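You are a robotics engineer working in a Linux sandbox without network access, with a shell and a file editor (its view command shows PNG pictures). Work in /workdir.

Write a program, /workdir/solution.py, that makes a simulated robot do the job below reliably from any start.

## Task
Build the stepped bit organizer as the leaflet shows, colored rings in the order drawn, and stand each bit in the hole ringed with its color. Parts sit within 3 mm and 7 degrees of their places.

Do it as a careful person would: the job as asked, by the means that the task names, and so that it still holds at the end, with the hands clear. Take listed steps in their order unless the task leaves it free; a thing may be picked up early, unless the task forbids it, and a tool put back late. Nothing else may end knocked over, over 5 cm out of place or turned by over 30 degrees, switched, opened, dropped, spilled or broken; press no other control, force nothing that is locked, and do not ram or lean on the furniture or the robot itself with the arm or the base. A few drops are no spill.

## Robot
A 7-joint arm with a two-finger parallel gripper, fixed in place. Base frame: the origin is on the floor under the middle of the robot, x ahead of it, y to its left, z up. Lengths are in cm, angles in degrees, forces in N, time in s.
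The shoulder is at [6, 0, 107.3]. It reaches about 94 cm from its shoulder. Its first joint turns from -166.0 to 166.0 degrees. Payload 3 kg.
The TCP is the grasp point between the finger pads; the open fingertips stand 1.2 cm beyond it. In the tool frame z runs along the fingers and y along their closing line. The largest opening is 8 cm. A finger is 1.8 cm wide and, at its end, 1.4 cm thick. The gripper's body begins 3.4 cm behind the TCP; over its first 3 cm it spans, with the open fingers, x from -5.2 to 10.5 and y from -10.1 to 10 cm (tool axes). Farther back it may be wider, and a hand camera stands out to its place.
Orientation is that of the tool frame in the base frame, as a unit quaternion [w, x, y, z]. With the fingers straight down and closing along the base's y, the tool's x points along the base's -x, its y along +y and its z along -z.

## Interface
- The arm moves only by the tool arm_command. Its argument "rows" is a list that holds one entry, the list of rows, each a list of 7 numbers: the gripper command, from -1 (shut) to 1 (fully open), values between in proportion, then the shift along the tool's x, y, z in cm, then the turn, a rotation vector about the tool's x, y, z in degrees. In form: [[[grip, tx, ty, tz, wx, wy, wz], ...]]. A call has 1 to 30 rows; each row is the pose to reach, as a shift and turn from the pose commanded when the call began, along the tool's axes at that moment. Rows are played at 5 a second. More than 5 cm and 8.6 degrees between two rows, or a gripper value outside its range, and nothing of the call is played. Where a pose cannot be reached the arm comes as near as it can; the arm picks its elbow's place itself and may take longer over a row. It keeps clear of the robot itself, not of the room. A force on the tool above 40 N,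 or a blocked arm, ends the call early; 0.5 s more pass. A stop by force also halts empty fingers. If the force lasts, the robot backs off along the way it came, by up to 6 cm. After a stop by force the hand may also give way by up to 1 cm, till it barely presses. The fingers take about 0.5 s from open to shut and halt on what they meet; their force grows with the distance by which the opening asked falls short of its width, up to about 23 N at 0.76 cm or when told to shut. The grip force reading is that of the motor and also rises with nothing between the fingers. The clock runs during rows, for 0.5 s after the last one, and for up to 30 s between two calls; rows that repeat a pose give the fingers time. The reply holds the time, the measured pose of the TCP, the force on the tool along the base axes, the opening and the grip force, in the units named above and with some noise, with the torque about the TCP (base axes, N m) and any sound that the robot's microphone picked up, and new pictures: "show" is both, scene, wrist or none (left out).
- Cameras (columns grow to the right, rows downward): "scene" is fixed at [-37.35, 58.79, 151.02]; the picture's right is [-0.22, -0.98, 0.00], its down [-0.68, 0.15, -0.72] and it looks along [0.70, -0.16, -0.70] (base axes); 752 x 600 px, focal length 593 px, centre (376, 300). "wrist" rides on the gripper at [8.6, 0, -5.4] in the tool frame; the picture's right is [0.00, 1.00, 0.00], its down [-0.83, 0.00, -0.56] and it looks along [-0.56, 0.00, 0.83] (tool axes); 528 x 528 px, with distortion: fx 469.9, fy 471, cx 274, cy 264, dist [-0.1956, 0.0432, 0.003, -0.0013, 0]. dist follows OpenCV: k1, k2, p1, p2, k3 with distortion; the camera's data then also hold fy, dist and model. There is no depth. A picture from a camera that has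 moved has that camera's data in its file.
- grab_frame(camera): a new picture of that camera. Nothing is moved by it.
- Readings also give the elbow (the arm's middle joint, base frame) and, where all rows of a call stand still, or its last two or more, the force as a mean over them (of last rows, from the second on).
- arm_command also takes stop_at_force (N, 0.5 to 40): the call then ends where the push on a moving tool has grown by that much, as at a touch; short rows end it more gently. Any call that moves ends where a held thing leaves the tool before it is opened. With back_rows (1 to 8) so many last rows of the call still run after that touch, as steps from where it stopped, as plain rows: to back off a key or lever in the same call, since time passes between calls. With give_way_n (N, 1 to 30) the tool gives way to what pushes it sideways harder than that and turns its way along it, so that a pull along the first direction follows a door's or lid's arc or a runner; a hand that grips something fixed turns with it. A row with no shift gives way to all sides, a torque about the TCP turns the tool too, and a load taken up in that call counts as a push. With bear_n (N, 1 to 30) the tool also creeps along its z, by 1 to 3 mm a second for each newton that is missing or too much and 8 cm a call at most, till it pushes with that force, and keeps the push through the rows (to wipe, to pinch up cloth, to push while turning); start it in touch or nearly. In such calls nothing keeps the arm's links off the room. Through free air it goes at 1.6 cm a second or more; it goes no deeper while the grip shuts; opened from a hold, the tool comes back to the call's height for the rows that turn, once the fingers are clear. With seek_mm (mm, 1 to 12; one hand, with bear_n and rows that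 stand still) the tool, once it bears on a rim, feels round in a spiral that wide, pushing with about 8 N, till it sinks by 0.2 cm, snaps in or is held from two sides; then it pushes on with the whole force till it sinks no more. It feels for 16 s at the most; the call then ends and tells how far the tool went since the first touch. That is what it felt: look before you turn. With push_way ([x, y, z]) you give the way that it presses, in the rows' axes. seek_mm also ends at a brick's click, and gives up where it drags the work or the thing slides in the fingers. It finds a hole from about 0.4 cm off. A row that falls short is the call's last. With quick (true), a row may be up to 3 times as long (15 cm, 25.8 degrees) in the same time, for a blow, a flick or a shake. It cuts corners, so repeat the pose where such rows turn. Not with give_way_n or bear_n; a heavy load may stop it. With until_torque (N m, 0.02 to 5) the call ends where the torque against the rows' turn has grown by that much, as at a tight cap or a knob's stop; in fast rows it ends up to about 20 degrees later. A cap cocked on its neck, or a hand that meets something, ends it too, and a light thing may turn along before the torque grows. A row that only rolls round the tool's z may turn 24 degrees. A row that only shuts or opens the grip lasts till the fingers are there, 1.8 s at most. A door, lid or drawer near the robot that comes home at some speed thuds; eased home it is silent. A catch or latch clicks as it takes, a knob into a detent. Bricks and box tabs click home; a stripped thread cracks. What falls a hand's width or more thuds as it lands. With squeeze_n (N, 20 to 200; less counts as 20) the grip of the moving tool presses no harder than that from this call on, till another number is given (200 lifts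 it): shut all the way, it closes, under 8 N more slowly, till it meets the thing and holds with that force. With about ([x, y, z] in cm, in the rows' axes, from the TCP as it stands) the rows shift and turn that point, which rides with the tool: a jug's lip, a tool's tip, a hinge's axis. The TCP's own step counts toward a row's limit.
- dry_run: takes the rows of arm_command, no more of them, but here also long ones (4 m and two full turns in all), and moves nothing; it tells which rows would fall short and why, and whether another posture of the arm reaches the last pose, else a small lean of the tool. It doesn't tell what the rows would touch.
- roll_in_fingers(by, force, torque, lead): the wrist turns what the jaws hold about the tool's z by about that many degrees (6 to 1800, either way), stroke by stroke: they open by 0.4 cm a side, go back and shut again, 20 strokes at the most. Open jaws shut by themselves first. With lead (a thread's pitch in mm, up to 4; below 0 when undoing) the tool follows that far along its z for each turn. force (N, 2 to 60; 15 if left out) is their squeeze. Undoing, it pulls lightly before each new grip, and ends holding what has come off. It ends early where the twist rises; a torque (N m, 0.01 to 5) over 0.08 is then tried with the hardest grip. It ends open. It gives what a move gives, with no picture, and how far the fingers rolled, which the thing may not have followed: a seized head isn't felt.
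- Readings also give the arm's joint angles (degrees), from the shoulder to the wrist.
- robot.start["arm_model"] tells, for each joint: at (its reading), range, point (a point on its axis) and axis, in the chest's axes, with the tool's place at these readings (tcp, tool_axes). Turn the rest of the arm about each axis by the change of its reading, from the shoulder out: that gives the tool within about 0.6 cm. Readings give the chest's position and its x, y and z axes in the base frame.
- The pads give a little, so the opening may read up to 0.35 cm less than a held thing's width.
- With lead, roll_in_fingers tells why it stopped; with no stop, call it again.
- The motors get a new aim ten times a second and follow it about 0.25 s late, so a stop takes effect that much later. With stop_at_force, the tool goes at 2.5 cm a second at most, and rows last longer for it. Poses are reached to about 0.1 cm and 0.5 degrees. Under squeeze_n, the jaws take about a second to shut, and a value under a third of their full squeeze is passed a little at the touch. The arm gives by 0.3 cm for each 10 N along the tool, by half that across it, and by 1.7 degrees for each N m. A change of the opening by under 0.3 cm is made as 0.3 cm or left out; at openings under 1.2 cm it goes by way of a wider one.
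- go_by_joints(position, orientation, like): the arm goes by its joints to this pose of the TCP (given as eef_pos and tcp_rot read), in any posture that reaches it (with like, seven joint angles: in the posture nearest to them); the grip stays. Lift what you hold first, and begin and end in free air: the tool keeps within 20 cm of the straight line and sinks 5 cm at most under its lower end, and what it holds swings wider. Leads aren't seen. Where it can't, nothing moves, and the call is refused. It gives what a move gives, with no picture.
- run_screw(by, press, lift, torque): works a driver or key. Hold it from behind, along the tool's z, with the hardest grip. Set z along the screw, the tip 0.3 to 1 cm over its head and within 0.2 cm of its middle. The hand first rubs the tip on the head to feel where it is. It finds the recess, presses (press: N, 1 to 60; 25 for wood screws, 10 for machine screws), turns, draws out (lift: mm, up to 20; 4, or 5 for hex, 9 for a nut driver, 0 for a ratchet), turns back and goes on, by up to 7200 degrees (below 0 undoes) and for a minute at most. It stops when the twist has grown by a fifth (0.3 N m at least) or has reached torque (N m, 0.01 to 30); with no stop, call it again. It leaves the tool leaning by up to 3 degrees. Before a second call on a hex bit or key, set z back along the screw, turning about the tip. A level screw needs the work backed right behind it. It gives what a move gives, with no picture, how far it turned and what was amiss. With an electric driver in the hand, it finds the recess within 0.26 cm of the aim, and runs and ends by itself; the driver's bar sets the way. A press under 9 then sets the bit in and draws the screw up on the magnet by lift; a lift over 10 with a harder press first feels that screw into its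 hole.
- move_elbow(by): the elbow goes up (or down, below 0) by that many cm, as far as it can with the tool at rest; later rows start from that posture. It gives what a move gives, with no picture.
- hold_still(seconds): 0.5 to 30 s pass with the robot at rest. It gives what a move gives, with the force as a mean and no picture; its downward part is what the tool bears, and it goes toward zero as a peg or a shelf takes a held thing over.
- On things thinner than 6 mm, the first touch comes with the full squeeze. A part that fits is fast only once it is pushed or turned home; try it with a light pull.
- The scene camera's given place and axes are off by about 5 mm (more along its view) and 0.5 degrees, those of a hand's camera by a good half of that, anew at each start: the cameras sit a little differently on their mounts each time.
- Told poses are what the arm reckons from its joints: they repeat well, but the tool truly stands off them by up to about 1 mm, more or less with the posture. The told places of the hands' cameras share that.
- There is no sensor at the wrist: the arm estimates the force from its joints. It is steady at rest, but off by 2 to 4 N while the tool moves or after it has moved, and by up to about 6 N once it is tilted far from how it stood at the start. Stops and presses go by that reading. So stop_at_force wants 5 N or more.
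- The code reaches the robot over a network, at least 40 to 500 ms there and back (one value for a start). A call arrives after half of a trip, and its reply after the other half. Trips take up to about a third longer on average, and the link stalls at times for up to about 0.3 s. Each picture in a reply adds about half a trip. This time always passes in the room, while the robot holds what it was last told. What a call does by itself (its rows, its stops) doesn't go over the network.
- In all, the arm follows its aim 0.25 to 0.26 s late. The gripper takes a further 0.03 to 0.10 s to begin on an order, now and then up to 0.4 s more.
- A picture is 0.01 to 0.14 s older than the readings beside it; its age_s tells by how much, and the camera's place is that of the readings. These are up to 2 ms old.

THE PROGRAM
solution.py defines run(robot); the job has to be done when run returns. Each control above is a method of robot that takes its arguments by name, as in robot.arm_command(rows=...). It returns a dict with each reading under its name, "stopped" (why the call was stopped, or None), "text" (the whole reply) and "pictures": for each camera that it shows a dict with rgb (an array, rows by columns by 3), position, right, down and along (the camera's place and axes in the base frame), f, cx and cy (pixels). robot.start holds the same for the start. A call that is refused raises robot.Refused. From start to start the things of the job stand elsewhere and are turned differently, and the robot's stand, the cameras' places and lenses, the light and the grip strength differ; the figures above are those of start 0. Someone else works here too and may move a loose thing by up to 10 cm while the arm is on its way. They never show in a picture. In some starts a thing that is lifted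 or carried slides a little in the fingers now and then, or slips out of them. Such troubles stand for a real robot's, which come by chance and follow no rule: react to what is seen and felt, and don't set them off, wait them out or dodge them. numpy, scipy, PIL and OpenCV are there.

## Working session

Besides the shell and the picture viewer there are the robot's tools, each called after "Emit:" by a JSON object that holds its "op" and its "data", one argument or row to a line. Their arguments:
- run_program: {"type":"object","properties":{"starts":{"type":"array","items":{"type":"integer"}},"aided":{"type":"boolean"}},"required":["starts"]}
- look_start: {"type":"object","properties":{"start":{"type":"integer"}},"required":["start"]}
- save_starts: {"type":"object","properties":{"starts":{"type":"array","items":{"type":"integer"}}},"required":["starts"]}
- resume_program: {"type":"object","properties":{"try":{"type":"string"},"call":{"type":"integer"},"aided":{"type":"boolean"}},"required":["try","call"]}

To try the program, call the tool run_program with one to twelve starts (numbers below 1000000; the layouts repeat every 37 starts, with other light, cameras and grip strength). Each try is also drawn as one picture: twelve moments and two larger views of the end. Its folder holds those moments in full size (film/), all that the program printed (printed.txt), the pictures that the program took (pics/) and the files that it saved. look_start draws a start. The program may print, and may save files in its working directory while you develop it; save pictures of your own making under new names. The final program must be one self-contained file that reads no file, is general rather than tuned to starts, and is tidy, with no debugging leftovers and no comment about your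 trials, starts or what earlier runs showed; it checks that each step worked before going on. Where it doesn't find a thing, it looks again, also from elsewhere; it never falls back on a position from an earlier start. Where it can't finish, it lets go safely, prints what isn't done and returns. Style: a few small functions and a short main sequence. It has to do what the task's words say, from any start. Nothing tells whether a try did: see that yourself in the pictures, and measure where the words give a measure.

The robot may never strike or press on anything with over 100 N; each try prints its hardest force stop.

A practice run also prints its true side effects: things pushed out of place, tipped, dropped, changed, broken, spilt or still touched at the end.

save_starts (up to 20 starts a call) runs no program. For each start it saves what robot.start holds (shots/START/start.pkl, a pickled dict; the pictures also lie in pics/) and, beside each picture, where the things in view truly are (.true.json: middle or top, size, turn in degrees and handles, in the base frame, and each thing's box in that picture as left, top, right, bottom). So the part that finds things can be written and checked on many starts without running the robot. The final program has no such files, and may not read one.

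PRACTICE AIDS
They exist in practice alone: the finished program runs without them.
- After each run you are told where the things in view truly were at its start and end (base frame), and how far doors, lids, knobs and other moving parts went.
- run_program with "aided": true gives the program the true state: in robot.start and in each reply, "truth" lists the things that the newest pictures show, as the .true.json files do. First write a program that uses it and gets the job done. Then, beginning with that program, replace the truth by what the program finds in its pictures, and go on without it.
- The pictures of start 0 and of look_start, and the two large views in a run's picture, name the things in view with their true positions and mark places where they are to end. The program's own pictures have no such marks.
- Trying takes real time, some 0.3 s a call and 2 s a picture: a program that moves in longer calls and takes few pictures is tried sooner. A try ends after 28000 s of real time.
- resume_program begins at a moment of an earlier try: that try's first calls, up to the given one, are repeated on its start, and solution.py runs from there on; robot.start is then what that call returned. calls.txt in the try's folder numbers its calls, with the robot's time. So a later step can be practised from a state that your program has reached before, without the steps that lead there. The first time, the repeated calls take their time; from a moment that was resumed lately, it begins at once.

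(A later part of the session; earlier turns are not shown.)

```bash
cd /workdir && sed -n 421,820p solution.py
```

```text
        """Grips from above and all round on a fallen bit; the jaws straddle whatever of it lies between them."""
        head, skin = apply(self.pose, (0, 0, HEAD_MIDDLE)), apply(self.pose, self.shape.skin)
        for heading, pitch, aside, depth in product(bearing(station[:, 0]) + np.arange(0, 360, 15),
                                                    (0, 15, -15, 30, -30, 45), (0, 0.5, -0.5), (0.5, 0.3, 0.12)):
            hand = shift(*head) @ turn(z=heading) @ shift(aside) @ turn(y=pitch) @ FINGERS_DOWN
            hand[2, 3] += head[2] - depth - apply(hand, FINGER_SKIN)[:, 2].min()
            x, y, z = apply(inv(hand), skin).T
            between = y[(np.abs(x) < 1.2) & (z < 1.5)]
            pose = inv(self.pose) @ hand @ shift(y=(between.min() + between.max()) / 2)
            skew = abs(np.sin(2 * np.arcsin(np.clip(pose[2, 1], -1, 1))))
            yield Grip(pose, np.ptp(between), 3 * skew + np.ptp(between) / 4 + 3 * abs(aside) - 6 * depth, pose)

    def settled(self, pose):
        """A bit that lies about level rests on the flank of its head, with the shank a degree up."""
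        head, error = shift(*apply(pose, (0, 0, HEAD_MIDDLE))), 91 - lean(pose)
        return head @ turn(*error * np.cross((0, 0, 1), pose[:3, 2])) @ inv(head) @ pose if abs(error) < 6 else pose

    def swatches(self, pose):
        wood = circle(1.42) + (0, 0, HOLE_DEPTH + 0.03)
        return [(self.colour, apply(pose, self.crown), apply(pose, wood))] if lean(pose) < 10 else []


# ----------------------------------------------------------------------------------------- vision

class View:
    """One picture, with the pose of its camera and what the hand hides in it."""

    def __init__(self, picture):
        self.light = (picture["rgb"].astype(np.float32) / 255) ** 2.2
        self.size = np.array(self.light.shape[1::-1])
        self.focal = np.array([picture["f"], picture.get("fy", picture["f"])])
        self.centre = np.array([picture["cx"], picture["cy"]])
        self.lens = picture.get("dist", np.zeros(5))
        axes = np.array([picture["right"], picture["down"], picture["along"]]).T
        self.pose = shift(*picture["position"])
        self.pose[:3, :3] = Rotation.from_matrix(axes).as_matrix()
        self.hand, self.fingers = None, []

    def mount_on(self, hand_position, mount, gap):
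        """Takes the hand's turn from the camera's finer reading, then puts the camera on its true mount."""
        self.hand = self.pose @ inv(CAMERA_MOUNT)
        self.hand[:3, 3] = hand_position
        self.pose = self.hand @ mount
        self.fingers = [solid.moved(self.hand @ pose) for pose in finger_poses(gap) for solid in FINGER]
        return self

    def pixels(self, local):
        """Where points of the camera's frame appear."""
        flat = np.clip(local[..., :2] / np.maximum(local[..., 2:], 1e-3), -1.2, 1.2)
        k1, k2, p1, p2, k3 = self.lens
        square = (flat ** 2).sum(-1, keepdims=True)
        gain = 1 + square * (k1 + square * (k2 + square * k3)) + 2 * flat @ [[p2], [p1]]
        return (flat * gain + square * [p2, p1]) * self.focal + self.centre

    def project(self, points):
        return self.pixels(apply(inv(self.pose), points))

    def shows(self, points, others=(), margin=0.05):
        pixels = self.project(points)
        shown = ((pixels > 5) & (pixels < self.size - 6)).all(1)
        for solid in [*others, *self.fingers]:
            shown &= ~solid.hides(points, self.pose[:3, 3], margin)
        return shown

    @staticmethod
    def read(image, pixels):
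        rows = pixels.astype(np.float32).reshape(len(pixels), -1, 2)
        values = cv2.remap(image, rows, None, cv2.INTER_LINEAR, borderMode=cv2.BORDER_REPLICATE)
        return values.reshape(pixels.shape[:-1] + image.shape[2:])

    @cached_property
    def tones(self):
        return np.log(cv2.GaussianBlur(self.light, (0, 0), 1.2) + 0.003)

    @cached_property
    def colours(self):
        return self.tones @ np.float32([[0, 1, 0], [1, -1, -1], [0, 0, 1]])

    def colour_at(self, points, others=()):
        """The median colour of the points, or None where most of them are hidden."""
        shown = self.shows(points, others, margin=-0.02)
        if shown.mean() > 0.5:
            return np.median(self.read(self.colours, self.project(points[shown])), axis=0)

    @cached_property
    def edge_maps(self):
        """How clear an edge is at each pixel, for eight directions of its normal."""
        dy, dx = np.gradient(self.tones, axis=(0, 1))
        slopes = np.array([norm(dx * np.cos(a) + dy * np.sin(a), axis=2) for a in np.arange(8) * np.pi / 8])
        slopes = np.maximum(slopes - np.roll(slopes, 4, axis=0), 0)
        return np.array([cv2.GaussianBlur(s ** 2 / (s ** 2 + 0.08 ** 2), (0, 0), 1.0) for s in slopes])

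    def edge_offsets(self, pixels, normals, reach):
        """The distance along each normal to the best edge within reach, and a weight for it."""
        across, along = np.arange(-reach - 3, reach + 3.1, 0.5), np.arange(-2, 3)
        grid = (pixels[:, None, None] + across[:, None, None] * normals[:, None, None]
                + along[:, None] * (normals[:, ::-1] * (1, -1))[:, None, None])
        profiles = self.read(self.light, grid).mean(2)
        slope = norm(gaussian_filter1d(profiles, 1.6, axis=1, order=1), axis=2)
        slope /= profiles.mean((1, 2))[:, None] + 0.005
        peaks = (slope >= np.roll(slope, 1, 1)) & (slope > np.roll(slope, -1, 1)) & (np.abs(across) <= reach)
        best = np.argmax(slope * peaks * np.exp(-(across / reach) ** 2), axis=1)
        rows = np.arange(len(best))
        before, top, after = (slope[rows, (best + k) % len(across)] for k in (-1, 0, 1))
        offsets = across[best] + 0.25 * (before - after) / np.minimum(before - 2 * top + after, -1e-9)
        weights = peaks[rows, best] * top ** 2 / (top ** 2 + 0.05 ** 2)
        return np.clip(offsets, -reach, reach), weights


class Trace:
    """The visible edge points of a (shape, pose) piece in a view, and how they move with the unknowns.
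    seat(view, x) takes points from the base frame, where the piece is expected, to the camera's."""

    def __init__(self, piece, view, seat, x, others):
        (shape, pose), local = piece, seat(view, x)
        points, tangents = shape.outline(inv(local @ pose)[:3, 3])
        points, tangents = apply(pose, points), tangents @ pose[:3, :3].T
        shown = view.shows(apply(view.pose @ local, points), others)
        points, tangents = points[shown], tangents[shown]
        self.view, self.pixels = view, view.pixels(apply(local, points))
        ahead = view.pixels(apply(local, points + 0.01 * tangents)) - self.pixels
        self.normals = ahead[:, ::-1] * (1, -1) / (norm(ahead, axis=1)[:, None] + 1e-12)
        self.motion = np.array([view.pixels(apply(seat(view, x + 1e-3 * unit), points)) - self.pixels
                                for unit in np.eye(len(x))]) / 1e-3

    def clarity(self, changes):
        """The summed clarity of the picture's edges under the trace, for many changes of the unknowns."""
        moved = np.clip(np.rint(self.pixels + np.tensordot(changes, self.motion, 1)), 0, self.view.size - 1)
        columns, rows = np.moveaxis(moved.astype(int), -1, 0)
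        direction = np.rint(np.arctan2(self.normals[:, 1], self.normals[:, 0]) * 8 / np.pi).astype(int) % 8
        return self.view.edge_maps[direction, rows, columns].sum(1)

    def misses(self, reach):
        offsets, weights = self.view.edge_offsets(self.pixels, self.normals, reach)
        return np.c_[(self.motion * self.normals).sum(2).T, offsets, weights]


def vote(traces, spread):
    """Draws changes of the unknowns at random and closes in on the one that covers most edges."""
    random, count = np.random.default_rng(0), sum(len(trace.pixels) for trace in traces)
    changes = np.zeros((1, len(spread)))
    for scale, keep in ((1, 60), (0.35, 30), (0.15, 10), (0.06, 1)):
        changes = np.r_[changes, np.resize(changes, (2000, len(spread)))
                        + scale * spread * random.normal(size=(2000, len(spread)))]
        score = sum(trace.clarity(changes) for trace in traces) / count
        changes = changes[np.argsort(0.002 * ((changes / spread) ** 2).sum(1) - score)[:keep]]
    return changes[0]


def align(pieces, views, seat, spread, others=(), wide=True):
    """The unknowns, of the given prior spread, that lay the edges of the (shape, pose) pieces on those
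    of the pictures, and the share of their visible edges that the pictures then confirm."""
    spread = np.array(spread, float)
    x = np.zeros(len(spread))
    screens = [[*others, *solids_of(pieces[:k] + pieces[k + 1:])] for k in range(len(pieces))]
    for reach in [None, 5, 3, 2, 2] if wide else [3, 2]:
        traces = [Trace(piece, view, seat, x, screen) for view in views for piece, screen in zip(pieces, screens)]
        traces = [trace for trace in traces if len(trace.pixels)]
        if sum(len(trace.pixels) for trace in traces) < 12:
            return 0 * x, 0.0
        if reach is None:
            x = vote(traces, spread)
            continue
        table = np.vstack([trace.misses(reach) for trace in traces])
        slopes, offsets, weights, change = table[:, :-2], table[:, -2], table[:, -1], 0 * x
        for _ in range(8):
            trust = 0.2 * weights / (1 + ((offsets - slopes @ change) / (0.25 * reach)) ** 2)
            change = np.linalg.solve(slopes.T * trust @ slopes + np.diag(spread ** -2),
                                     slopes.T @ (trust * offsets) - x / spread ** 2)
        x = x + change
    return x, np.mean(weights * (np.abs(offsets - slopes @ change) < 0.8))


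def fit_together(pieces, views, spread, pivot, others=(), wide=True):
    """The motion that brings the pieces to where they are seen; the spread is along and about the pivot."""
    back = inv(pivot)
    x, support = align(pieces, views, lambda view, x: inv(view.pose) @ pivot @ from_vector(x) @ back,
                       spread, others, wide)
    return pivot @ from_vector(x) @ back, support


def fit(shape, pose, views, spread, others=(), pivot=None, wide=True):
    motion, support = fit_together([(shape, pose)], views, spread, pose if pivot is None else pivot, others, wide)
    return motion @ pose, support


def colour_distance(difference, colour):
    """How far a colour against the wood is from the named one; glare makes that paler or deeper."""
    seen, named = difference * (0.4, 1, 1), np.multiply(COLOURS[colour], (0.4, 1, 1))
    return norm(seen - np.multiply.outer(np.clip(seen @ named / (named @ named + 1e-9), 0.8, 1.6), named), axis=-1)


def colours_agree(part, pose, views, others, facing):
    """How well the patches that face the camera have their colours, from 0 to 1; plain wood proves less."""
    scores, solids = [], part.shape.at(pose) + others
    for view, (colour, patch, wood) in product(views, part.swatches(pose)):
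        normal, sight = np.cross(*(patch[[3, 6]] - patch[0])), view.pose[:3, 3] - patch[0]
        patch, wood = view.colour_at(patch, others), view.colour_at(wood, solids)
        if patch is not None and wood is not None and normal @ sight > facing * norm(normal) * norm(sight):
            scores.append((np.exp(-(colour_distance(patch - wood, colour) / 0.8) ** 4), 1 + 3 * (colour != "wood")))
    if not scores:
        return 0.85
    values, weights = np.transpose(scores)
    return np.average(values, weights=weights) * (1.0 if weights.max() > 1 else 0.85)


def plan_grid(half, step):
    """Level points round the origin, as rows along y and columns along x."""
    x, y = np.meshgrid(*(step * np.arange(-int(h / step), int(h / step) + 1) for h in half))
    return np.dstack([x, y, 0 * x])


def match(view, image, middle, radius, step, pattern, angles, others=()):
    """The level poses at which pattern(pose) matches the image as seen from above, the best first."""
    points = apply(middle, plan_grid((radius, radius), step))
    plan = View.read(image, view.project(points))
    hidden = ~view.shows(points.reshape(-1, 3), others).reshape(points.shape[:2])
    if hidden.all():
        return []
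    plan[hidden] = np.median(plan[~hidden], axis=0)
    plan += np.random.default_rng(0).normal(0, 0.03, plan.shape).astype(np.float32)
    centre, found = len(plan) // 2, []
    for angle in angles:
        turned = cv2.warpAffine(plan, cv2.getRotationMatrix2D((centre, centre), float(angle), 1), plan.shape[:2],
                                borderMode=cv2.BORDER_REPLICATE)
        template = pattern(middle @ turn(z=angle)).astype(np.float32)
        scores = cv2.matchTemplate(turned, template, cv2.TM_CCOEFF_NORMED)
        for _ in range(3):
            _, score, _, corner = cv2.minMaxLoc(scores)
            x, y = step * (np.array(corner) + np.array(template.shape[1::-1]) // 2 - centre)
            found.append((score, middle @ turn(z=angle) @ shift(x, y)))
            cv2.circle(scores, corner, min(template.shape[:2]) // 2, 0, -1)
    return [pose for score, pose in sorted(found, key=lambda entry: -entry[0]) if score > 0.33]


def spot_station(view):
    """The station's rough pose, from the pattern of the green mat with the base and the block on it."""
    points = plan_grid((46, 22), 1.0) + (0, -1, MAT_Z - 0.1)
    flat, raised = points.reshape(-1, 3), points.reshape(-1, 3) + (0, 0, 1)
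    covered = np.min([solid.distance(raised) for solid in BASE.solids + BLOCK.at(BLOCK_PLACE)], axis=0) < 0
    pattern = ((MAT.distance(flat) < 0) & ~covered).reshape(points.shape[:2])
    green = view.tones @ np.float32([-0.5, 1, -0.5])
    green = np.clip(green - np.median(green), 0, 0.4)
    found = match(view, green, shift(45, 10, BASE_HEIGHT - 1), 110, 1.0, lambda _: pattern, np.arange(-180, 30, 1.5))
    return found[0] @ shift(0, 1, 1) if found else None


def spot_part(part, attitude, view, ground, others):
    """Rough poses of the part, lying in that attitude somewhere round the given pose of the ground."""
    resting = part.grounded(attitude)
    size = np.ptp(apply(resting, part.shape.skin), axis=0)
    step, resting = 0.12 + max(size) / 150, shift(z=-size[2] / 2) @ resting
    points = plan_grid(size[:2] / 2 + 0.5 + size[2] / 3, step)

    def pattern(pose):
        eye = apply(inv(pose @ resting), view.pose[:3, 3])
        behind = apply(inv(resting), points.reshape(-1, 3)) * 2 - eye
        colours = np.tile(np.mean([COLOURS["mat"], COLOURS["bench"]], axis=0), (len(behind), 1))
        for colour, solid in [("wood", solid) for solid in part.shape.solids] + list(part.rings) * int(eye[2] > 0):
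            colours[solid.hides(behind, eye, 0)] = COLOURS[colour]
        return cv2.GaussianBlur(colours.reshape(points.shape), (0, 0), 1.0)

    kept = []
    for pose in match(view, view.colours, ground @ shift(z=size[2] / 2), 120 * step, step, pattern,
                      np.arange(0, 360, 75 / max(size)), others):
        if len(kept) < 2 and not any(near(pose, other, 2.5, 15) for other in kept):
            kept.append(pose)
    return [pose @ resting for pose in kept]


def spot_colour(colour, views, point, mat, others, height):
    """Points round the given one, at most that high over the other things, at which the views agree on
    a blob of that colour; the best first. The points on the mat give the white balance."""
    level = plan_grid((14, 14), 0.35).reshape(-1, 3) + (*point[:2], BASE_HEIGHT)
    points = np.vstack([level + (0, 0, z) for z in np.arange(BENCH_Z + 0.6, 9.5, 0.4)])
    scores = []
    for view in views:
        shown = mat[view.shows(mat, others)]
        wood = np.median(view.read(view.colours, view.project(shown)), axis=0) - COLOURS["mat"] if len(shown) else 0
        alike = np.exp(-(colour_distance(view.colours - wood, colour) / 0.5) ** 2).astype(np.float32)
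        blobs = np.maximum(cv2.GaussianBlur(alike, (0, 0), 5) - cv2.GaussianBlur(alike, (0, 0), 18), 0)
        scores.append(view.read(blobs, view.project(points).reshape(-1, len(level), 2)).ravel() * view.shows(points))
    scores = sum(one * other for one, other in combinations(scores, 2))
    spots = []
    for spot in points[np.argsort(-scores)[:min((scores > 0.05).sum(), 1500)]]:
        if all(norm(spot - other) > 2 for other in spots) and 0.1 < clearance(spot[None], others) < height:
            spots.append(spot)
    return spots[:6]


def spot_rings(rail, views, point, mat, others):
    """Rough poses of a rail that may lie aslant or on top of something, from pairs of its rings."""
    rings = [(x, spot) for colour, x in ring_places(rail.name).items()
             for spot in spot_colour(colour, views, point, mat, others, 7)]
    for (x0, left), (x1, right) in sorted(combinations(rings, 2), key=lambda pair: pair[0][0] - pair[1][0]):
        way = right - left
        if x1 > x0 and abs(norm(way) - (x1 - x0)) < 0.6:
            slope = np.degrees(np.arcsin(way[2] / norm(way)))
            yield shift(*(left + right) / 2) @ turn(z=bearing(way)) @ turn(y=-slope) @ shift(-(x0 + x1) / 2)


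def confirm(part, guess, views, spread, others, facing=0.3):
    """How well the pictures confirm the part at about the guessed pose, from 0 to 1, and its fitted pose."""
    middle = guess @ shift(*part.shape.skin.mean(0))
    fits = [fit(part.shape, guess, views, spread, others, middle, wide) for wide in (True, False)]
    pose, support = max(fits, key=lambda entry: entry[1])
    return support * colours_agree(part, pose, views, others, facing), pose


# -------------------------------------------------------------------------------------------- arm

class Setback(Exception):
    """A step has not worked."""


class Blocked(Setback):
    """A part is not found, or cannot be taken as it lies."""


class Arm:
    """The robot's arm. Rows count from the pose last commanded, so that pose is kept as the aim."""

    def __init__(self, robot):
        self.robot, self.reply = robot, robot.start
        self.aim, self.opening, self.mount = self.pose, 8.0, CAMERA_MOUNT
        self.shoulder = np.add(robot.start["chest position"], robot.start["arm_model"]["point"][1])

    @property
    def pose(self):
        pose = shift(*self.reply["eef_pos"])
        pose[:3, :3] = Rotation.from_quat(np.roll(self.reply["tcp_rot"], -1)).as_matrix()
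        return pose

    @property
    def gap(self):
        return self.reply["finger_gap"]

    @property
    def is_empty(self):
        return self.gap < 0.1

    @property
    def sag(self):
        """How far the elbow stands to the side of the upright plane through the shoulder and the wrist."""
        across = turn(z=self.outward(apply(self.pose, (0, 0, -20.7))))[:3, 1]
        return abs(across @ (self.reply["elbow"] - self.shoulder))

    def outward(self, point):
        return bearing(point - self.shoulder)

    def twist(self, pose):
        """About the last joint's angle at that pose."""
        return wrap(self.outward(pose[:3, 3]) - bearing(pose[:3, 1]) + 135) - 45

    def stretch(self, pose):
        """About how far the wrist is from the shoulder at that pose."""
        flange = apply(pose, (0, 0, -20.7)) - self.shoulder
        along = flange @ pose[:3, 2]
        return np.hypot(along, np.sqrt(flange @ flange - along ** 2) - 8.8)

    def may_reach(self, pose):
        return 22 < self.stretch(pose) < 71.2 and -196 < self.twist(pose) < 106

    def raised(self, pose, height):
        """The pose at that height at least, drawn in towards the shoulder as far as the reach demands."""
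        inward = turn(z=self.outward(pose[:3, 3]))[:3, 0] * -0.5
        poses = (shift(*k * inward[:2], max(height - pose[2, 3], 0)) @ pose for k in range(20))
        return next(filter(self.may_reach, poses), shift(z=max(height - pose[2, 3], 0)) @ pose)

    def line(self, start, end, step=3.0, angle=7.0):
        """Poses along a straight move, with the hand turning the way that its last joint allows."""
        spin = wrap(self.outward(end[:3, 3]) - self.outward(start[:3, 3])) + self.twist(start) - self.twist(end)
        tilt, way = to_vector(inv(turn(z=spin) @ start) @ end)[3:], end[:3, 3] - start[:3, 3]
        count = int(max(norm(way) / step, (abs(spin) + norm(tilt)) / angle)) + 1
        poses = [turn(z=share * spin) @ start @ turn(*share * tilt) for share in np.arange(1, count + 1) / count]
        for i, pose in enumerate(poses):
            pose[:3, 3] = start[:3, 3] + way * (i + 1) / count
        return poses

    def row(self, pose, opening):
        return [float(np.clip(opening / 4 - 1, -1, 1)), *to_vector(inv(self.aim) @ pose).tolist()]

    def reaches(self, waypoints):
        legs = [self.line(start, end, 15, 36) for start, end in zip([self.aim, *waypoints], waypoints)]
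        rows = np.array([self.row(pose, self.opening) for leg in legs for pose in leg])
        for before, rotation in zip(rows[:, 4:], rows[1:, 4:]):
            other_way = rotation * (1 - 360 / (norm(rotation) + 1e-9))
            if norm(other_way - before) < norm(rotation - before):
                rotation[:] = other_way
        return "would fall short" not in self.robot.dry_run(rows=[rows.tolist()])

    def play(self, poses, **options):
        """Runs through the poses and tells why they were stopped, if they were."""
        for first in range(0, len(poses), 22):
            batch = poses[first:first + 22]
            self.reply = self.robot.arm_command(rows=[[self.row(pose, self.opening) for pose in batch]], **options)
            self.aim = batch[-1]
            if self.reply["stopped"] or not near(self.aim, self.pose, 1.0, 3):
                self.aim = shift(*(self.pose - self.aim)[:3, 3]) @ self.aim
                if not near(self.aim, self.pose, 1.0, 0.7):
```

```bash
cd /workdir && sed -n 821,1200p solution.py
```

```text
                    self.aim = self.pose
                return self.reply["stopped"] or "the arm fell short"

    def move(self, *waypoints, step=3.0):
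        legs = [self.line(start, end, step) for start, end in zip([self.aim, *waypoints], waypoints)]
        if reason := self.play([pose for leg in legs for pose in leg + leg[-1:] * (len(leg) > 1)]):
            raise Setback(reason)

    def feel(self, pose, force):
        """Moves gently towards the pose, as far as nothing pushes back with that force."""
        self.play(self.line(self.aim, pose, 0.4), stop_at_force=force)

    def wiggle(self, centre, radius):
        """Presses lightly, circles and twists about the centre, so that a part on a rim finds its way in."""
        poses = []
        for i in range(1, 22):
            size = min(i / 10, 1) * (i < 20)
            step = turn(z=75 * i) @ shift(size * radius, 0, -0.14) @ turn(z=size * 0.5 * np.sin(1.9 * i) - 75 * i)
            poses.append(centre @ step @ inv(centre) @ self.aim)
        self.play(poses, stop_at_force=14)

    def grip(self, *openings, yielding=False):
        """Runs the fingers through the openings; a yielding hand centres itself on what they meet."""
        options = {"give_way_n": 8} if yielding else {}
        self.reply = self.robot.arm_command(rows=[[self.row(self.aim, opening) for opening in openings]], **options)
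        self.opening = openings[-1]
        if yielding or self.reply["stopped"]:
            self.aim = self.pose

    def lift_elbow(self):
        """Over many moves the elbow creeps to one side, which costs reach."""
        if self.sag > 9:
            with suppress(self.robot.Refused):
                self.reply = self.robot.move_elbow(by=40)

    def look(self):
        """A picture from the hand, once it has settled; the pose read then also corrects the aim."""
        self.reply = self.robot.arm_command(rows=[[self.row(self.aim, self.opening)] * 2], show="wrist")
        view = View(self.reply["pictures"]["wrist"]).mount_on(self.reply["eef_pos"], self.mount, self.gap)
        share = 0.3 if near(self.aim, view.hand, 0.2, 0.7) else 1.0
        self.aim = self.aim @ from_vector(share * to_vector(inv(self.aim) @ view.hand))
        return view

    def viewpoints(self, point, distance, side, elevation):
        """Poses from which the camera faces the point, lower and lower; side counts from straight outward."""
        for angle in range(elevation, 29, -4):
            camera = turn(z=self.outward(point) + side + 90) @ turn(x=90 + angle) @ shift(z=-distance)
            yield shift(*point) @ camera @ inv(self.mount)


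# -------------------------------------------------------------------------------------- the bench

class Job:
    """The arm, the poses of the station, the base and the block, the leaflet's steps, and what is held."""

    def __init__(self, robot):
        self.arm = Arm(robot)
        self.station = self.base = self.block = self.held = self.hold = None
        self.sides = [Side("left side", -1), Side("right side", 1)]
        self.rails = [Rail(name, step) for step, name in enumerate(LEAFLET)]
        rows = [[Bit(colour, rail) for colour in ring_places(rail.name)] for rail in self.rails[::-1]]
        self.steps = [self.sides, *([rail] for rail in self.rails), *rows]
        self.bits, self.parts = sum(rows, []), sum(self.steps, [])

    def set_station(self, pose):
        self.station, self.base, self.block = pose, pose, pose @ BLOCK_PLACE
        for side in self.sides:
            side.pose = pose @ side.parking

    @property
    def is_end_on(self):
        """Whether a bit is held so that its head hides its shank, and its tilt cannot be seen."""
        return isinstance(self.held, Bit) and lean(self.hold) < 128

    def at(self, x, y, z=0.0):
        return apply(self.station, (x, y, z))

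    def solids(self, *but):
        """The base, the block and the located parts, except those of the named shapes."""
        pieces = [(BASE, self.base), (BLOCK, self.block)] + [(part.shape, part.pose) for part in self.parts]
        return solids_of((shape, pose) for shape, pose in pieces if pose is not None and shape not in but)

    def obstacles(self, *but):
        return self.solids(*but) + [solid.moved(self.station) for solid in FURNITURE]

    def is_free(self, socket):
        return all(part.pose is None or norm((part.pose - socket)[:3, 3]) > 1 for part in self.parts)

    def frame(self):
        """The base and the sides and rails that are built on it, each as its shape and pose."""
        return [(BASE, self.base)] + [(part.shape, part.pose) for part in self.sides + self.rails if part.done]

    def goal(self, part):
        if isinstance(part, Bit):
            rail = part.rail.pose if part.rail.done else self.base @ part.rail.goal
            return Place(rail @ part.hole, part.entry, [(part.rail.shape, rail)])
        return Place(self.base @ part.goal, part.entry, self.frame())

    def move_base(self, pose):
        """Notes that the base has shifted on the mat, along with all that is built on it."""
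        self.base = shift(*pose[:2, 3], self.base[2, 3]) @ turn(z=bearing(pose[:, 0]))
        for part in self.parts:
            if part.done:
                part.pose = self.base @ part.goal

    def move_block(self, pose):
        """Notes that the block has shifted on the mat, along with the bits in it."""
        for bit in self.in_block():
            bit.pose = pose @ inv(self.block) @ bit.pose
        self.block = pose

    def in_block(self):
        block = BLOCK.at(self.block)
        return [bit for bit in self.bits if bit.pose is not None and clearance(bit.pose[None, :3, 3], block) < 0]

    def rests(self, part):
        """Free places where the part can be set down to be taken anew, in groups from the best to the worst."""
        loose = self.solids(part.shape, BLOCK)
        loose += [rod(4, (-20, 5)).moved(shift(*other.lost[:3, 3])) for other in self.parts
                  if other.pose is None and other.lost is not None and other is not part]
        groups = [[Place(self.station @ spot @ part.grounded(attitude)) for spot in part.rest_spots]
                  for attitude in part.attitudes]
        if isinstance(part, Bit):
            groups.insert(0, [Place(self.block @ hole, HOLE_DEPTH, [(BLOCK, self.block)]) for hole in BLOCK_HOLES])
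        return [[place for place in group if is_clear(apply(place.pose, part.shape.skin), loose, 1.5)]
                for group in groups]

    def travel(self, pose, lead=0.0):
        """Goes up, across and down to the pose, no higher than the hand, its load and the lead call for."""
        arm, obstacles = self.arm, self.obstacles() + [HEADROOM.moved(self.station)]
        load = [apply(self.hold, self.held.shape.skin)] if self.held else []
        skin = np.vstack([BODY_SKIN, finger_skin(max(arm.gap, arm.opening)), *load])
        for height in min(arm.aim[2, 3], pose[2, 3] + lead) + np.arange(0, 40, 1.0):
            start, end = arm.raised(arm.aim, height), arm.raised(pose, max(height, pose[2, 3] + lead))
            if all(is_clear(apply(p, skin), obstacles, 1.4) for p in [start, *arm.line(start, end, 2)]):
                return arm.move(start, end, pose, step=2.5 if self.held else 4.0)
        raise Setback("there is no free way")

    def look_at(self, point, distance, side=0, elevation=58):
        arm, obstacles = self.arm, self.obstacles()
        arm.lift_elbow()
        for farther, share in product((0, 6, 12), (1, 0.6, 0.3, 0)):
            for pose in arm.viewpoints(point, distance + farther, side * share, elevation):
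                skin = apply(pose, np.vstack([BODY_SKIN, finger_skin(8)]))
                if arm.may_reach(pose) and is_clear(skin, obstacles, 2.5) and arm.reaches([pose]):
                    self.travel(pose)
                    return arm.look()
        raise Setback("there is no viewpoint")


# ---------------------------------------------------------------------------------------- finding

def station_sightings(arm):
    """Rough poses of the station: from the scene camera, then from the hand, raised and swung round."""
    arm.move(shift(z=max(108 - arm.aim[2, 3], 0)) @ arm.aim)
    yield spot_station(View(arm.robot.start["pictures"]["scene"]))
    for direction in (30, -20, 80, -70):
        arm.move(shift(*arm.shoulder) @ turn(z=direction) @ shift(38, 0, 20) @ FINGERS_DOWN)
        yield spot_station(View(arm.robot.grab_frame(camera="scene")["pictures"]["scene"]))
        yield spot_station(arm.look())


def find_station(job):
    """Locates the station by its base, and gives the view that has confirmed it."""
    for rough in station_sightings(job.arm):
        if rough is not None:
            job.set_station(rough)
            view = job.look_at(job.at(0, -2), 44)
            pose, support = fit(BASE, rough, [view], (1.5, 1.5, 0.4, 0.3, 0.3, 1.5))
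            if support > 0.6:
                job.set_station(pose)
                return view
    raise Setback("the base is not found")


def calibrate(job, overview):
    """Finds the hand camera's true mount along with the base's pose, from views all round the base."""
    views = [overview] + [job.look_at(job.at(x, 0), distance, side)
                          for x, distance, side in ((6, 27, 85), (10, 21, 0), (-6, 27, -85), (-10, 21, 0))]
    station, mount = job.station, job.arm.mount
    pieces, others = [(BASE, station)], job.solids(BASE)
    corners = apply(station, [(x, y, 0) for x in (-10, 10) for y in (-7, 7)])
    motions = [fit_together(pieces, [view], (0.6, 0.6, 0.5, 0.4, 0.4, 0.5), station, others)[0] for view in views]
    seen = np.array([view.project(apply(motion, corners)) for view, motion in zip(views, motions)])
    level = shift(*station[:2, 3], BASE_HEIGHT) @ turn(z=bearing(station[:, 0]))
    spread = np.array([1, 1, 0.04, 0.02, 0.02, 1, 0.4, 0.4, 0.5, 0.4, 0.4, 0.4])

    def seat(view, x):
        return inv(view.hand @ mount @ from_vector(x[6:])) @ level @ from_vector(x[:6]) @ inv(station)

    def misses(x):
        return np.r_[np.ravel([view.pixels(apply(seat(view, x), corners)) for view in views] - seen), x / spread]

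    x = least_squares(misses, np.zeros(12), loss="soft_l1").x
    change, support = align(pieces, views, lambda view, change: seat(view, x + change), spread / 2, others, False)
    if support < 0.6:
        raise Setback("the hand camera could not be calibrated")
    job.set_station(level @ from_vector((x + change)[:6]))
    job.arm.mount = mount @ from_vector((x + change)[6:])


def track(job, pieces, views):
    """Where the first of the pieces, a slab, now stands on the mat; the other pieces go with it."""
    others, best, found = job.solids(*dict(pieces)), 0.45, None
    for x, y in sorted(product(range(-9, 10, 3), repeat=2), key=norm):
        moved = [(shape, shift(x, y) @ pose) for shape, pose in pieces]
        motion, support = fit_together(moved, views, (1, 1, 0.01, 0.01, 0.01, 3), moved[0][1], others)
        if support > best:
            best, found = support, motion @ moved[0][1]
        if best > 0.68:
            break
    if found is None:
        raise Setback("it is not found")
    return found


def survey_block(job):
    """Measures the block; the heads' colours tell which hole holds each of the bits not yet seen."""
    views = [job.look_at(apply(job.block, (0, 0, 2)), 34, side, 66) for side in (0, 50)]
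    job.move_block(track(job, [(BLOCK, job.block)], views))
    bits = [bit for bit in job.bits if bit.pose is None and bit.lost is None]
    holes = [job.block @ hole for hole in BLOCK_HOLES if job.is_free(job.block @ hole)]
    woods = [view.colour_at(apply(job.block, plan_grid((7, 10), 1).reshape(-1, 3))) for view in views]
    distances = np.zeros((len(bits), len(holes)))
    for (view, wood), (i, bit), (k, hole) in product(zip(views, woods), enumerate(bits), enumerate(holes)):
        head = view.colour_at(apply(hole, bit.crown))
        distances[i, k] += 0.5 if head is None or wood is None else colour_distance(head - wood, bit.colour) / 2
    for i, k in zip(*linear_sum_assignment(distances ** 2)):
        if distances[i, k] < 0.8:
            bits[i].pose = holes[k]


def survey_base(job):
    """Measures the base with what is built on it, and gives the views."""
    views = [job.look_at(apply(job.base, (0, 0, 4)), 36, side, 62) for side in (-35, 35)]
    job.move_base(track(job, job.frame(), views))
    return views


def sockets(job, part):
    """The poses in which the part stands in one of the free holes or slots that take it."""
    if isinstance(part, Bit):
        poses = [job.block @ hole for hole in BLOCK_HOLES]
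        poses += [job.goal(bit).pose for bit in job.bits if bit.rail.done]
    else:
        poses = [job.base @ part.goal] + ([job.station @ part.parking] if isinstance(part, Side) else [])
    return list(filter(job.is_free, poses))


def landings(job, part):
    """Groups of poses all round the spot where the part was lost, on the mat or the base, heading as it did."""
    axis = np.ptp(part.key_points, axis=0)
    heading = turn(z=bearing(part.lost[:3, :3] @ axis) - bearing(axis))
    for attitude, level in product(part.lies, (MAT_Z, 0)):
        ground, resting = shift(*part.lost[:2, 3], BASE_HEIGHT + level) @ heading, part.grounded(attitude)
        poses = [ground @ shift(*offset) @ resting for offset in plan_grid((7.5, 7.5), 2.5).reshape(-1, 3)]
        yield [pose for pose in poses if plausible(job, part, pose)]


def guesses(job, part, views, point):
    """Groups of rough poses of the part round the point, the likelier ones first."""
    yield [pose for pose in sockets(job, part) if norm(pose[:2, 3] - point[:2]) < 8]
    mat = apply(job.station, plan_grid((38, 14), 1.0).reshape(-1, 3) + (0, -5, MAT_Z + 0.2))
    if isinstance(part, Bit):
        for head in spot_colour(part.colour, views, point, mat, job.obstacles(), 2.6):
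            yield [shift(*head) @ attitude @ shift(z=-HEAD_MIDDLE) for attitude in part.lies]
        return
    for k, (level, attitude) in enumerate(product((part.level, 0), part.lies)):
        ground = shift(*point[:2], BASE_HEIGHT + level)
        yield [guess for view in views for guess in spot_part(part, attitude, view, ground, job.solids())]
        if k == 0 and isinstance(part, Rail):
            for pose in islice(spot_rings(part, views, point, mat, job.obstacles()), 4):
                yield [pose @ turn(x=roll) for roll in (0, 20, -20, 45, -45)]
    if part.lost is not None and norm(part.lost[:2, 3] - point[:2]) < 1:
        yield from landings(job, part)


def plausible(job, part, pose):
    """Whether the part would there stand in a socket, or else rest on something without cutting into it."""
    if any(near(pose, socket, 1.5, 15) for socket in sockets(job, part)):
        return True
    points = np.vstack([part.shape.skin] + [solid.pose[:3, 3] for solid in part.shape.solids])
    return abs(clearance(apply(pose, points), job.obstacles())) < 0.5


def locate(job, part, views, point):
    """Gives the part the plausible pose round the point that the views confirm best, if there is one."""
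    others, best, found = job.solids(), part.proof, None
    for group in guesses(job, part, views, point):
        for guess in group:
            score, pose = confirm(part, guess, views, part.wide_spread, others)
            score -= 0.06 * sum(clearance(miss[None], part.shape.at(pose)) < 1 for miss in part.misses)
            if score > best and plausible(job, part, pose):
                best, found = score, pose
        if best > 1.3 * part.proof:
            break
    part.pose = found


def search(job, part):
    """Looks where the part was last seen, then all over the bench; other lost parts are noted on the way."""
    points = [job.at(x, y, MAT_Z) for x, y in ((-36, -3), (-12, -6), (12, -6), (34, -3), (-52, 8), (52, 0))]
    if part.lost is not None:
        last = np.r_[part.lost[:2, 3], points[0][2]]
        points = [last] + sorted(points, key=lambda point: norm(point - last))
    job.arm.opening = 8
    for point in points:
        views = [job.look_at(point, part.sight, side, 64) for side in part.sides]
        for other in [part] + [rail for rail in job.rails if isinstance(part, Rail) and rail is not part]:
            if other.pose is None:
                locate(job, other, views, point)
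        if part.pose is not None:
            return
    part.misses.clear()
    raise Blocked("it is not found")


def inspect(job, part, views):
    """Measures the part anew; it counts as lost if it is not about where it was."""
    spread = np.r_[norm(part.pose[:3, :3].T * part.spread[:3], axis=1), part.spread[3:]]
    score, pose = confirm(part, part.pose, views, spread, job.solids(part.shape) + [MAT.moved(job.station)])
    if score < part.proof - 0.17:
        part.lose(part.pose)
        raise Setback("it is not where it was")
    part.pose = part.settled(pose)


def seated(job, part):
    goal = job.goal(part).pose
    return part.miss(part.pose, goal).max() < 0.3 and lean(inv(goal) @ part.pose) < 6


# --------------------------------------------------------------------------------------- planning

# A grip, the fingers' opening for it, the part's pose as it is taken, and where and how it is put.
Plan = namedtuple("Plan", "grip opening source place")

STANDOFF = shift(z=-5.5)


def awkwardness(job, hand):
    """Prefers a hand that points down, faces the leaflet and has not far to go, on an arm that is bent."""
    facing = wrap(bearing(hand[:3, 1]) - bearing(job.station[:3, 0]) - 180)
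    way = abs(job.arm.twist(hand) - job.arm.twist(job.arm.aim)) / 800 + norm((hand - job.arm.aim)[:3, 3]) / 50
    return (180 - lean(hand)) / 30 + abs(facing) / 150 + way + max(job.arm.stretch(hand) - 70, 0) / 2


def stances(job, hand_on_part, poses, spins):
    """The part's poses, of the given ones in all spins, at which the hand may be put on it; the best first."""
    found = []
    for (k, pose), spin in product(enumerate(poses), spins):
        hand = pose @ spin @ hand_on_part
        if hand[2, 2] < -0.3 and job.arm.may_reach(hand):
            found.append((awkwardness(job, hand), k, pose @ spin))
    return sorted(found, key=lambda entry: entry[0])


def free_opening(hand, openings, obstacles, own, margin):
    """The first of the openings with which the hand gets to that pose without a touch, if there is one."""
    way = [hand @ shift(z=-back) for back in (0, 1.5, 3.5, 5.5)]
    for opening in openings:
        if all(is_clear(apply(pose, finger_skin(opening)), obstacles, margin) for pose in way):
            return opening if all(is_clear(apply(pose, BODY_SKIN), obstacles + own, 0.35) for pose in way) else None


def berths(job, part, grip, places):
    """The places in which the part can be put with that grip, each in the part's best spin first."""
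    obstacles = job.obstacles(part.shape)
    for _, k, pose in stances(job, grip.settled, [place.pose for place in places], part.spins):
        if free_opening(pose @ grip.settled, [grip.width + 0.7], obstacles, [], 0.1):
            yield places[k]._replace(pose=pose)


def plans(job, part, places, grips):
    """Ways to take the part and put it in one of the places, the cheapest first."""
    obstacles, poses, ranked = job.obstacles(part.shape), [place.pose for place in places], []
    for grip in grips:
        if sources := stances(job, grip.pose, [part.pose], part.spins[:1] if grip.is_makeshift else part.spins):
            if targets := [(0,)] if grip.is_makeshift else stances(job, grip.pose, poses, part.spins):
                ranked.append((grip.cost + sources[0][0] + targets[0][0], grip, sources))
```

```bash
cd /workdir && sed -n 1201,1520p solution.py
```

```text
    for spares, margin in (((1.4, 0.8), 0.14), ((0.8, 0.4, 0.2), 0.05)):
        for _, grip, sources in sorted(ranked, key=lambda entry: entry[0]):
            for _, _, pose in sources:
                openings = np.add(grip.width, spares)
                if opening := free_opening(pose @ grip.pose, openings, obstacles, part.shape.at(pose), margin):
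                    for place in islice(berths(job, part, grip, places), 1):
                        yield Plan(grip, opening, pose, place)
                    break


def choose_plan(job, part, options):
    """The first plan that the arm can follow, for groups of places each with the grips that suit them."""
    for places, grips in options:
        for plan in islice(plans(job, part, places, grips), 10):
            pick, put = plan.source @ plan.grip.pose, plan.place.pose @ plan.grip.settled
            if job.arm.reaches([pick @ STANDOFF, pick, shift(z=4) @ pick, shift(z=4) @ put, put]):
                return plan
    raise Blocked("no grip reaches it")


def choose_place(job, groups):
    """The first of the places that can be reached with the part as it lies in the fingers now."""
    grip = Grip(inv(job.hold), job.arm.gap, 0)
    for places in groups:
        for place in islice(berths(job, job.held, grip, places), 6):
            if job.arm.reaches([shift(z=4) @ place.pose @ grip.pose, place.pose @ grip.pose]):
                return place
    raise Setback("it cannot be put anywhere as it is held")


# --------------------------------------------------------------------------------------- handling

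def approach(job, part, options):
    """Goes over the part and measures it from there, until the plan for it stays the same."""
    job.arm.lift_elbow()
    plan = choose_plan(job, part, options)
    for _ in range(3):
        standoff, job.arm.opening = plan.source @ plan.grip.pose @ STANDOFF, plan.opening
        job.travel(standoff)
        inspect(job, part, [job.arm.look()])
        plan = choose_plan(job, part, [([plan.place], [plan.grip]), *options])
        if near(plan.source @ plan.grip.pose @ STANDOFF, standoff, 1.2, 6):
            return plan
    raise Setback("it is not seen the same way twice")


def grasp(job, part, plan):
    """Lowers the open fingers round the part by feel, and shuts them."""
    arm, pick = job.arm, plan.source @ plan.grip.pose
    arm.opening = plan.opening
    arm.move(pick @ shift(z=-3.2), step=1.0)
    arm.feel(pick, 10)
    part.lose(part.pose)
    if not near(arm.pose, pick, 0.3, 2):
        raise Setback("the fingers met something")
    arm.grip(min(plan.grip.width + 0.1, plan.opening - 0.3), 0, 0, yielding=plan.grip.is_makeshift)
    if arm.is_empty:
        part.misses.append(pick[:3, 3])
        raise Setback("the fingers have missed it")
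    job.held, job.hold = part, inv(plan.grip.settled)


def lift(job, pose):
    """Lifts the part just gripped and gives a view of it; if it pokes under something, it is first drawn out."""
    arm, skin = job.arm, apply(pose, job.held.shape.skin)
    if not all(is_clear(skin + (0, 0, height), job.solids(), -0.1) for height in (2, 3.5)):
        arm.feel(shift(*2.5 * pose[:3, 2]) @ arm.aim, 8)
    arm.move(shift(z=3.2) @ arm.aim, step=0.8)
    view = arm.look()
    if arm.is_empty:
        raise Setback("it has slipped out of the fingers")
    return view


def check_rings(job, view):
    """A rail's edges look alike all along it. If the wrong rings show, it is set back to be located anew."""
    rail = job.held
    score, _ = confirm(rail, view.hand @ job.hold, [view], rail.spread, job.solids(), facing=0.55)
    if score < rail.proof and not rail.was_set_back:
        rail.was_set_back = True
        lay_down(job, 4)
        raise Setback("it is not gripped where it should be")


def take(job, part, options):
    """Picks the part up and measures how it is held. Tells where it is to go."""
    plan = approach(job, part, options)
    grasp(job, part, plan)
    view = lift(job, plan.source)
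    if not plan.grip.is_makeshift:
        if isinstance(part, Rail):
            check_rings(job, view)
        measure_hold(job, view)
    if near(job.hold @ plan.grip.settled, np.eye(4), 0.3, 3):
        return plan.place
    return choose_place(job, [[plan.place], *job.rests(part)])


def measure_hold(job, view):
    """Measures how the part lies in the fingers; a slide has to show clearly to be believed."""
    part, expected, others = job.held, view.hand @ job.hold, job.solids()
    if job.arm.is_empty:
        raise Setback("it has slipped out of the fingers")
    spreads = np.array([(0.04, 0.04, 0.02, 0.5, 1, 0.3), (0.08, 0.05, 0.3, 0.7, 2.5, 0.5), (0.5, 0.1, 0.7, 5, 7, 2)])
    if job.is_end_on:
        spreads *= (1, 1, 1, 0.3, 0.1, 1)
    pose, support = fit(part.shape, expected, [view], spreads[0], others, view.hand, False)
    for spread in spreads[1:]:
        if support < 0.9:
            slid, better = fit(part.shape, expected, [view], spread, others, view.hand)
            if better > support + 0.05 + spread[0] / 5:
                pose, support = slid, better
    if support < 0.3:
        raise Setback("it does not lie in the fingers as it should")
    job.hold = inv(view.hand) @ pose
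    return pose


def measure_place(job, place, view):
    """Where this picture shows the place to be, by its marks."""
    others = job.solids(*dict(place.marks)) + job.held.shape.at(view.hand @ job.hold)
    motion, support = fit_together(place.marks, [view], (0.15, 0.15, 0.04, 0.05, 0.05, 0.3), place.pose, others)
    if support < 0.8:
        shifted, better = fit_together(place.marks, [view], (0.7, 0.7, 0.04, 0.05, 0.05, 2), place.pose, others)
        if better > support + 0.1:
            motion, support = shifted, better
    if support < job.held.place_proof:
        raise Setback("its place is not where it was")
    return motion @ place.pose


def line_up(job, place):
    """Brings the held part just over its place, and tells where the pictures show that place."""
    arm, part, target = job.arm, job.held, place.pose
    over = shift(z=place.entry + part.hover)
    in_sight = isinstance(part, Bit) and not job.is_end_on
    if not in_sight:
        job.travel(over @ target @ inv(job.hold) @ part.aside)
        view = arm.look()
        measure_hold(job, view)
        target = measure_place(job, place, view)
    job.travel(over @ target @ inv(job.hold), lead=1.5)
    for _ in range(3):
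        view = arm.look()
        pose = measure_hold(job, view)
        if in_sight:
            target = measure_place(job, place, view)
        miss = part.miss(pose, over @ target)
        if miss[:2].max() > part.play / 2 or miss[2] > 0.2:
            arm.move(over @ target @ inv(pose) @ arm.aim)
        if miss[:2].max() < 2 * part.play and miss[2] < 0.3:
            break
    return target


def insert(job, place):
    """Lowers the held part into its place and lets go once it is seen to be down."""
    arm, part, first_hold = job.arm, job.held, job.hold
    for offset in (0, 0) if job.is_end_on else (0, 0, 1, -1, 2, -2):
        target = line_up(job, place)
        above = shift(*offset * part.play * turn(z=bearing(arm.aim[:, 0]))[:3, 0]) @ arm.aim
        bottom = shift(z=-place.entry - part.hover - 0.3) @ above
        if offset:
            arm.move(above)
        arm.feel(bottom, 6)
        if part.miss(arm.pose @ job.hold, target)[2] > 0.3:
            arm.wiggle(target, 1.6 * part.play)
            arm.feel(shift(z=bottom[2, 3] - arm.aim[2, 3]) @ arm.aim, 7)
        pose = measure_hold(job, arm.look())
        if part.miss(pose, target)[2] < 0.3:
            if place.marks[0][0] is not BLOCK:
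                job.move_base(target @ inv(place.pose) @ job.base)
            return release(job, target)
        arm.move(shift(z=above[2, 3] - arm.aim[2, 3] + 0.5) @ arm.aim, step=0.8)
        if lean(inv(first_hold) @ job.hold) > 13:
            raise Setback("it is being levered round in the fingers")
    raise Setback("it does not go in")


def release(job, pose):
    arm = job.arm
    job.held.pose, job.held = pose, None
    arm.grip(arm.gap + 0.8, arm.gap + 0.8)
    arm.move(arm.aim @ STANDOFF, step=1.5)


def lay_down(job, depth):
    """Lowers the held part until it touches what is under it, and lets go; it may then tip or roll."""
    part = job.held
    job.arm.feel(shift(z=-depth) @ job.arm.aim, 6)
    release(job, job.arm.pose @ job.hold)
    part.lose(part.pose)


def put(job, place):
    if place.entry:
        return insert(job, place)
    job.travel(shift(z=2) @ place.pose @ inv(job.hold))
    lay_down(job, 3.5)


def free_hand(job):
    """Backs the hand off after a setback; what it still holds goes to the best rest that can be managed."""
    arm, part = job.arm, job.held
    for passed_over in range(1 if job.is_end_on else 0, 3):
        arm.look()
        if not job.held or arm.is_empty:
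            break
        with suppress(Setback):
            arm.move(shift(z=2) @ arm.aim, step=0.8)
            return put(job, choose_place(job, job.rests(part)[passed_over:]))
    if job.held and not arm.is_empty:
        return lay_down(job, 25)
    if job.held:
        job.held = None
        part.lose(arm.pose @ job.hold)
    if arm.aim[2, 3] < BASE_HEIGHT + 7 or not is_clear(apply(arm.aim, finger_skin(arm.gap)), job.obstacles(), 1.5):
        arm.move(arm.aim @ STANDOFF, step=1.5)


# -------------------------------------------------------------------------------------- the job

def install(job, part):
    """Takes the part to its goal and checks that it sits there, or else to a rest for a better grip."""
    if part.pose is None:
        search(job, part)
    if not seated(job, part):
        stands = isinstance(part, Bit) and lean(part.pose) < 5
        makeshifts = [] if stands else list(part.makeshifts(job.station))
        options = [(places, part.grips if places[0].entry else part.grips + makeshifts)
                   for places in [[job.goal(part)], *job.rests(part)] if places]
        put(job, take(job, part, options))
        if part.pose is None:
            return
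        inspect(job, part, [job.arm.look()])
    if seated(job, part):
        part.pose, part.done = job.goal(part).pose, True


def make_room(job, part):
    """Moves the bit that is most in the hand's way to the part to a hole of the block farther off."""
    def distance(pose):
        return norm(pose[:2, 3] - middle[:2] + 2 * turn(z=job.arm.outward(middle))[:2, 0])

    middle = apply(part.pose, part.shape.skin.mean(0))
    for bit in sorted(job.in_block(), key=lambda bit: distance(bit.pose)):
        holes = [place for place in job.rests(bit)[0] if distance(place.pose) > max(distance(bit.pose) + 2, 8)]
        if bit is not part and holes and distance(bit.pose) < 12:
            put(job, take(job, bit, [(holes, bit.grips)]))
            return
    raise Blocked("no bit can be moved out of its way")


def review(job):
    """Looks over the organizer; a part that is not seen to sit in its place counts as not done."""
    job.arm.opening = 8
    views = survey_base(job)
    for part in job.parts:
        if part.done and (attempt(job, inspect, part, views) or not seated(job, part)):
            part.done = False


def attempt(job, step, *arguments):
    """Runs a step. If it meets a setback, this frees the hand and gives the setback."""
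    try:
        step(job, *arguments)
    except (Setback, job.arm.robot.Refused) as setback:
        name = " ".join([step.__name__] + [part.name for part in arguments[:1]])
        print(f"{name}: {setback}")
        if step is not free_hand and job.station is not None and attempt(job, free_hand):
            attempt(job, free_hand)
        return setback


def prepare(job):
    calibrate(job, find_station(job))
    survey_block(job)


def complete(job, part, insist):
    """Tries the part again and again, unless it proves out of reach and no room can be made for the hand.
    After a setback the bench is measured anew, and a side that is then found amiss is put right first."""
    for _ in range(6):
        if part.done:
            return
        due = next((side for side in job.sides if not side.done), part) if part in job.rails else part
        setback = attempt(job, install, due)
        if isinstance(setback, Blocked):
            if not insist or due.pose is None or attempt(job, make_room, due):
                return
        elif setback:
            attempt(job, survey_base if part in job.bits else review)
            attempt(job, survey_block)


def build(job):
    """Goes through the leaflet's steps in their order; within a step, what is left over is tried again."""
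    for parts in job.steps:
        for insist, part in product((False, True), parts):
            complete(job, part, insist)
        if not all(part.done or part in job.bits for part in parts):
            return


def withdraw(job):
    job.arm.move(job.arm.raised(job.arm.aim, BASE_HEIGHT + 20))


def run(robot):
    job = Job(robot)
    if not all(attempt(job, prepare) for _ in range(3)):
        attempt(job, search, job.rails[0])
        build(job)
        attempt(job, review)
        build(job)
    attempt(job, withdraw)
    missing = [part.name for part in job.parts if not part.done]
    print("Not done: " + ", ".join(missing) if missing else "The organizer is built and filled.")
```

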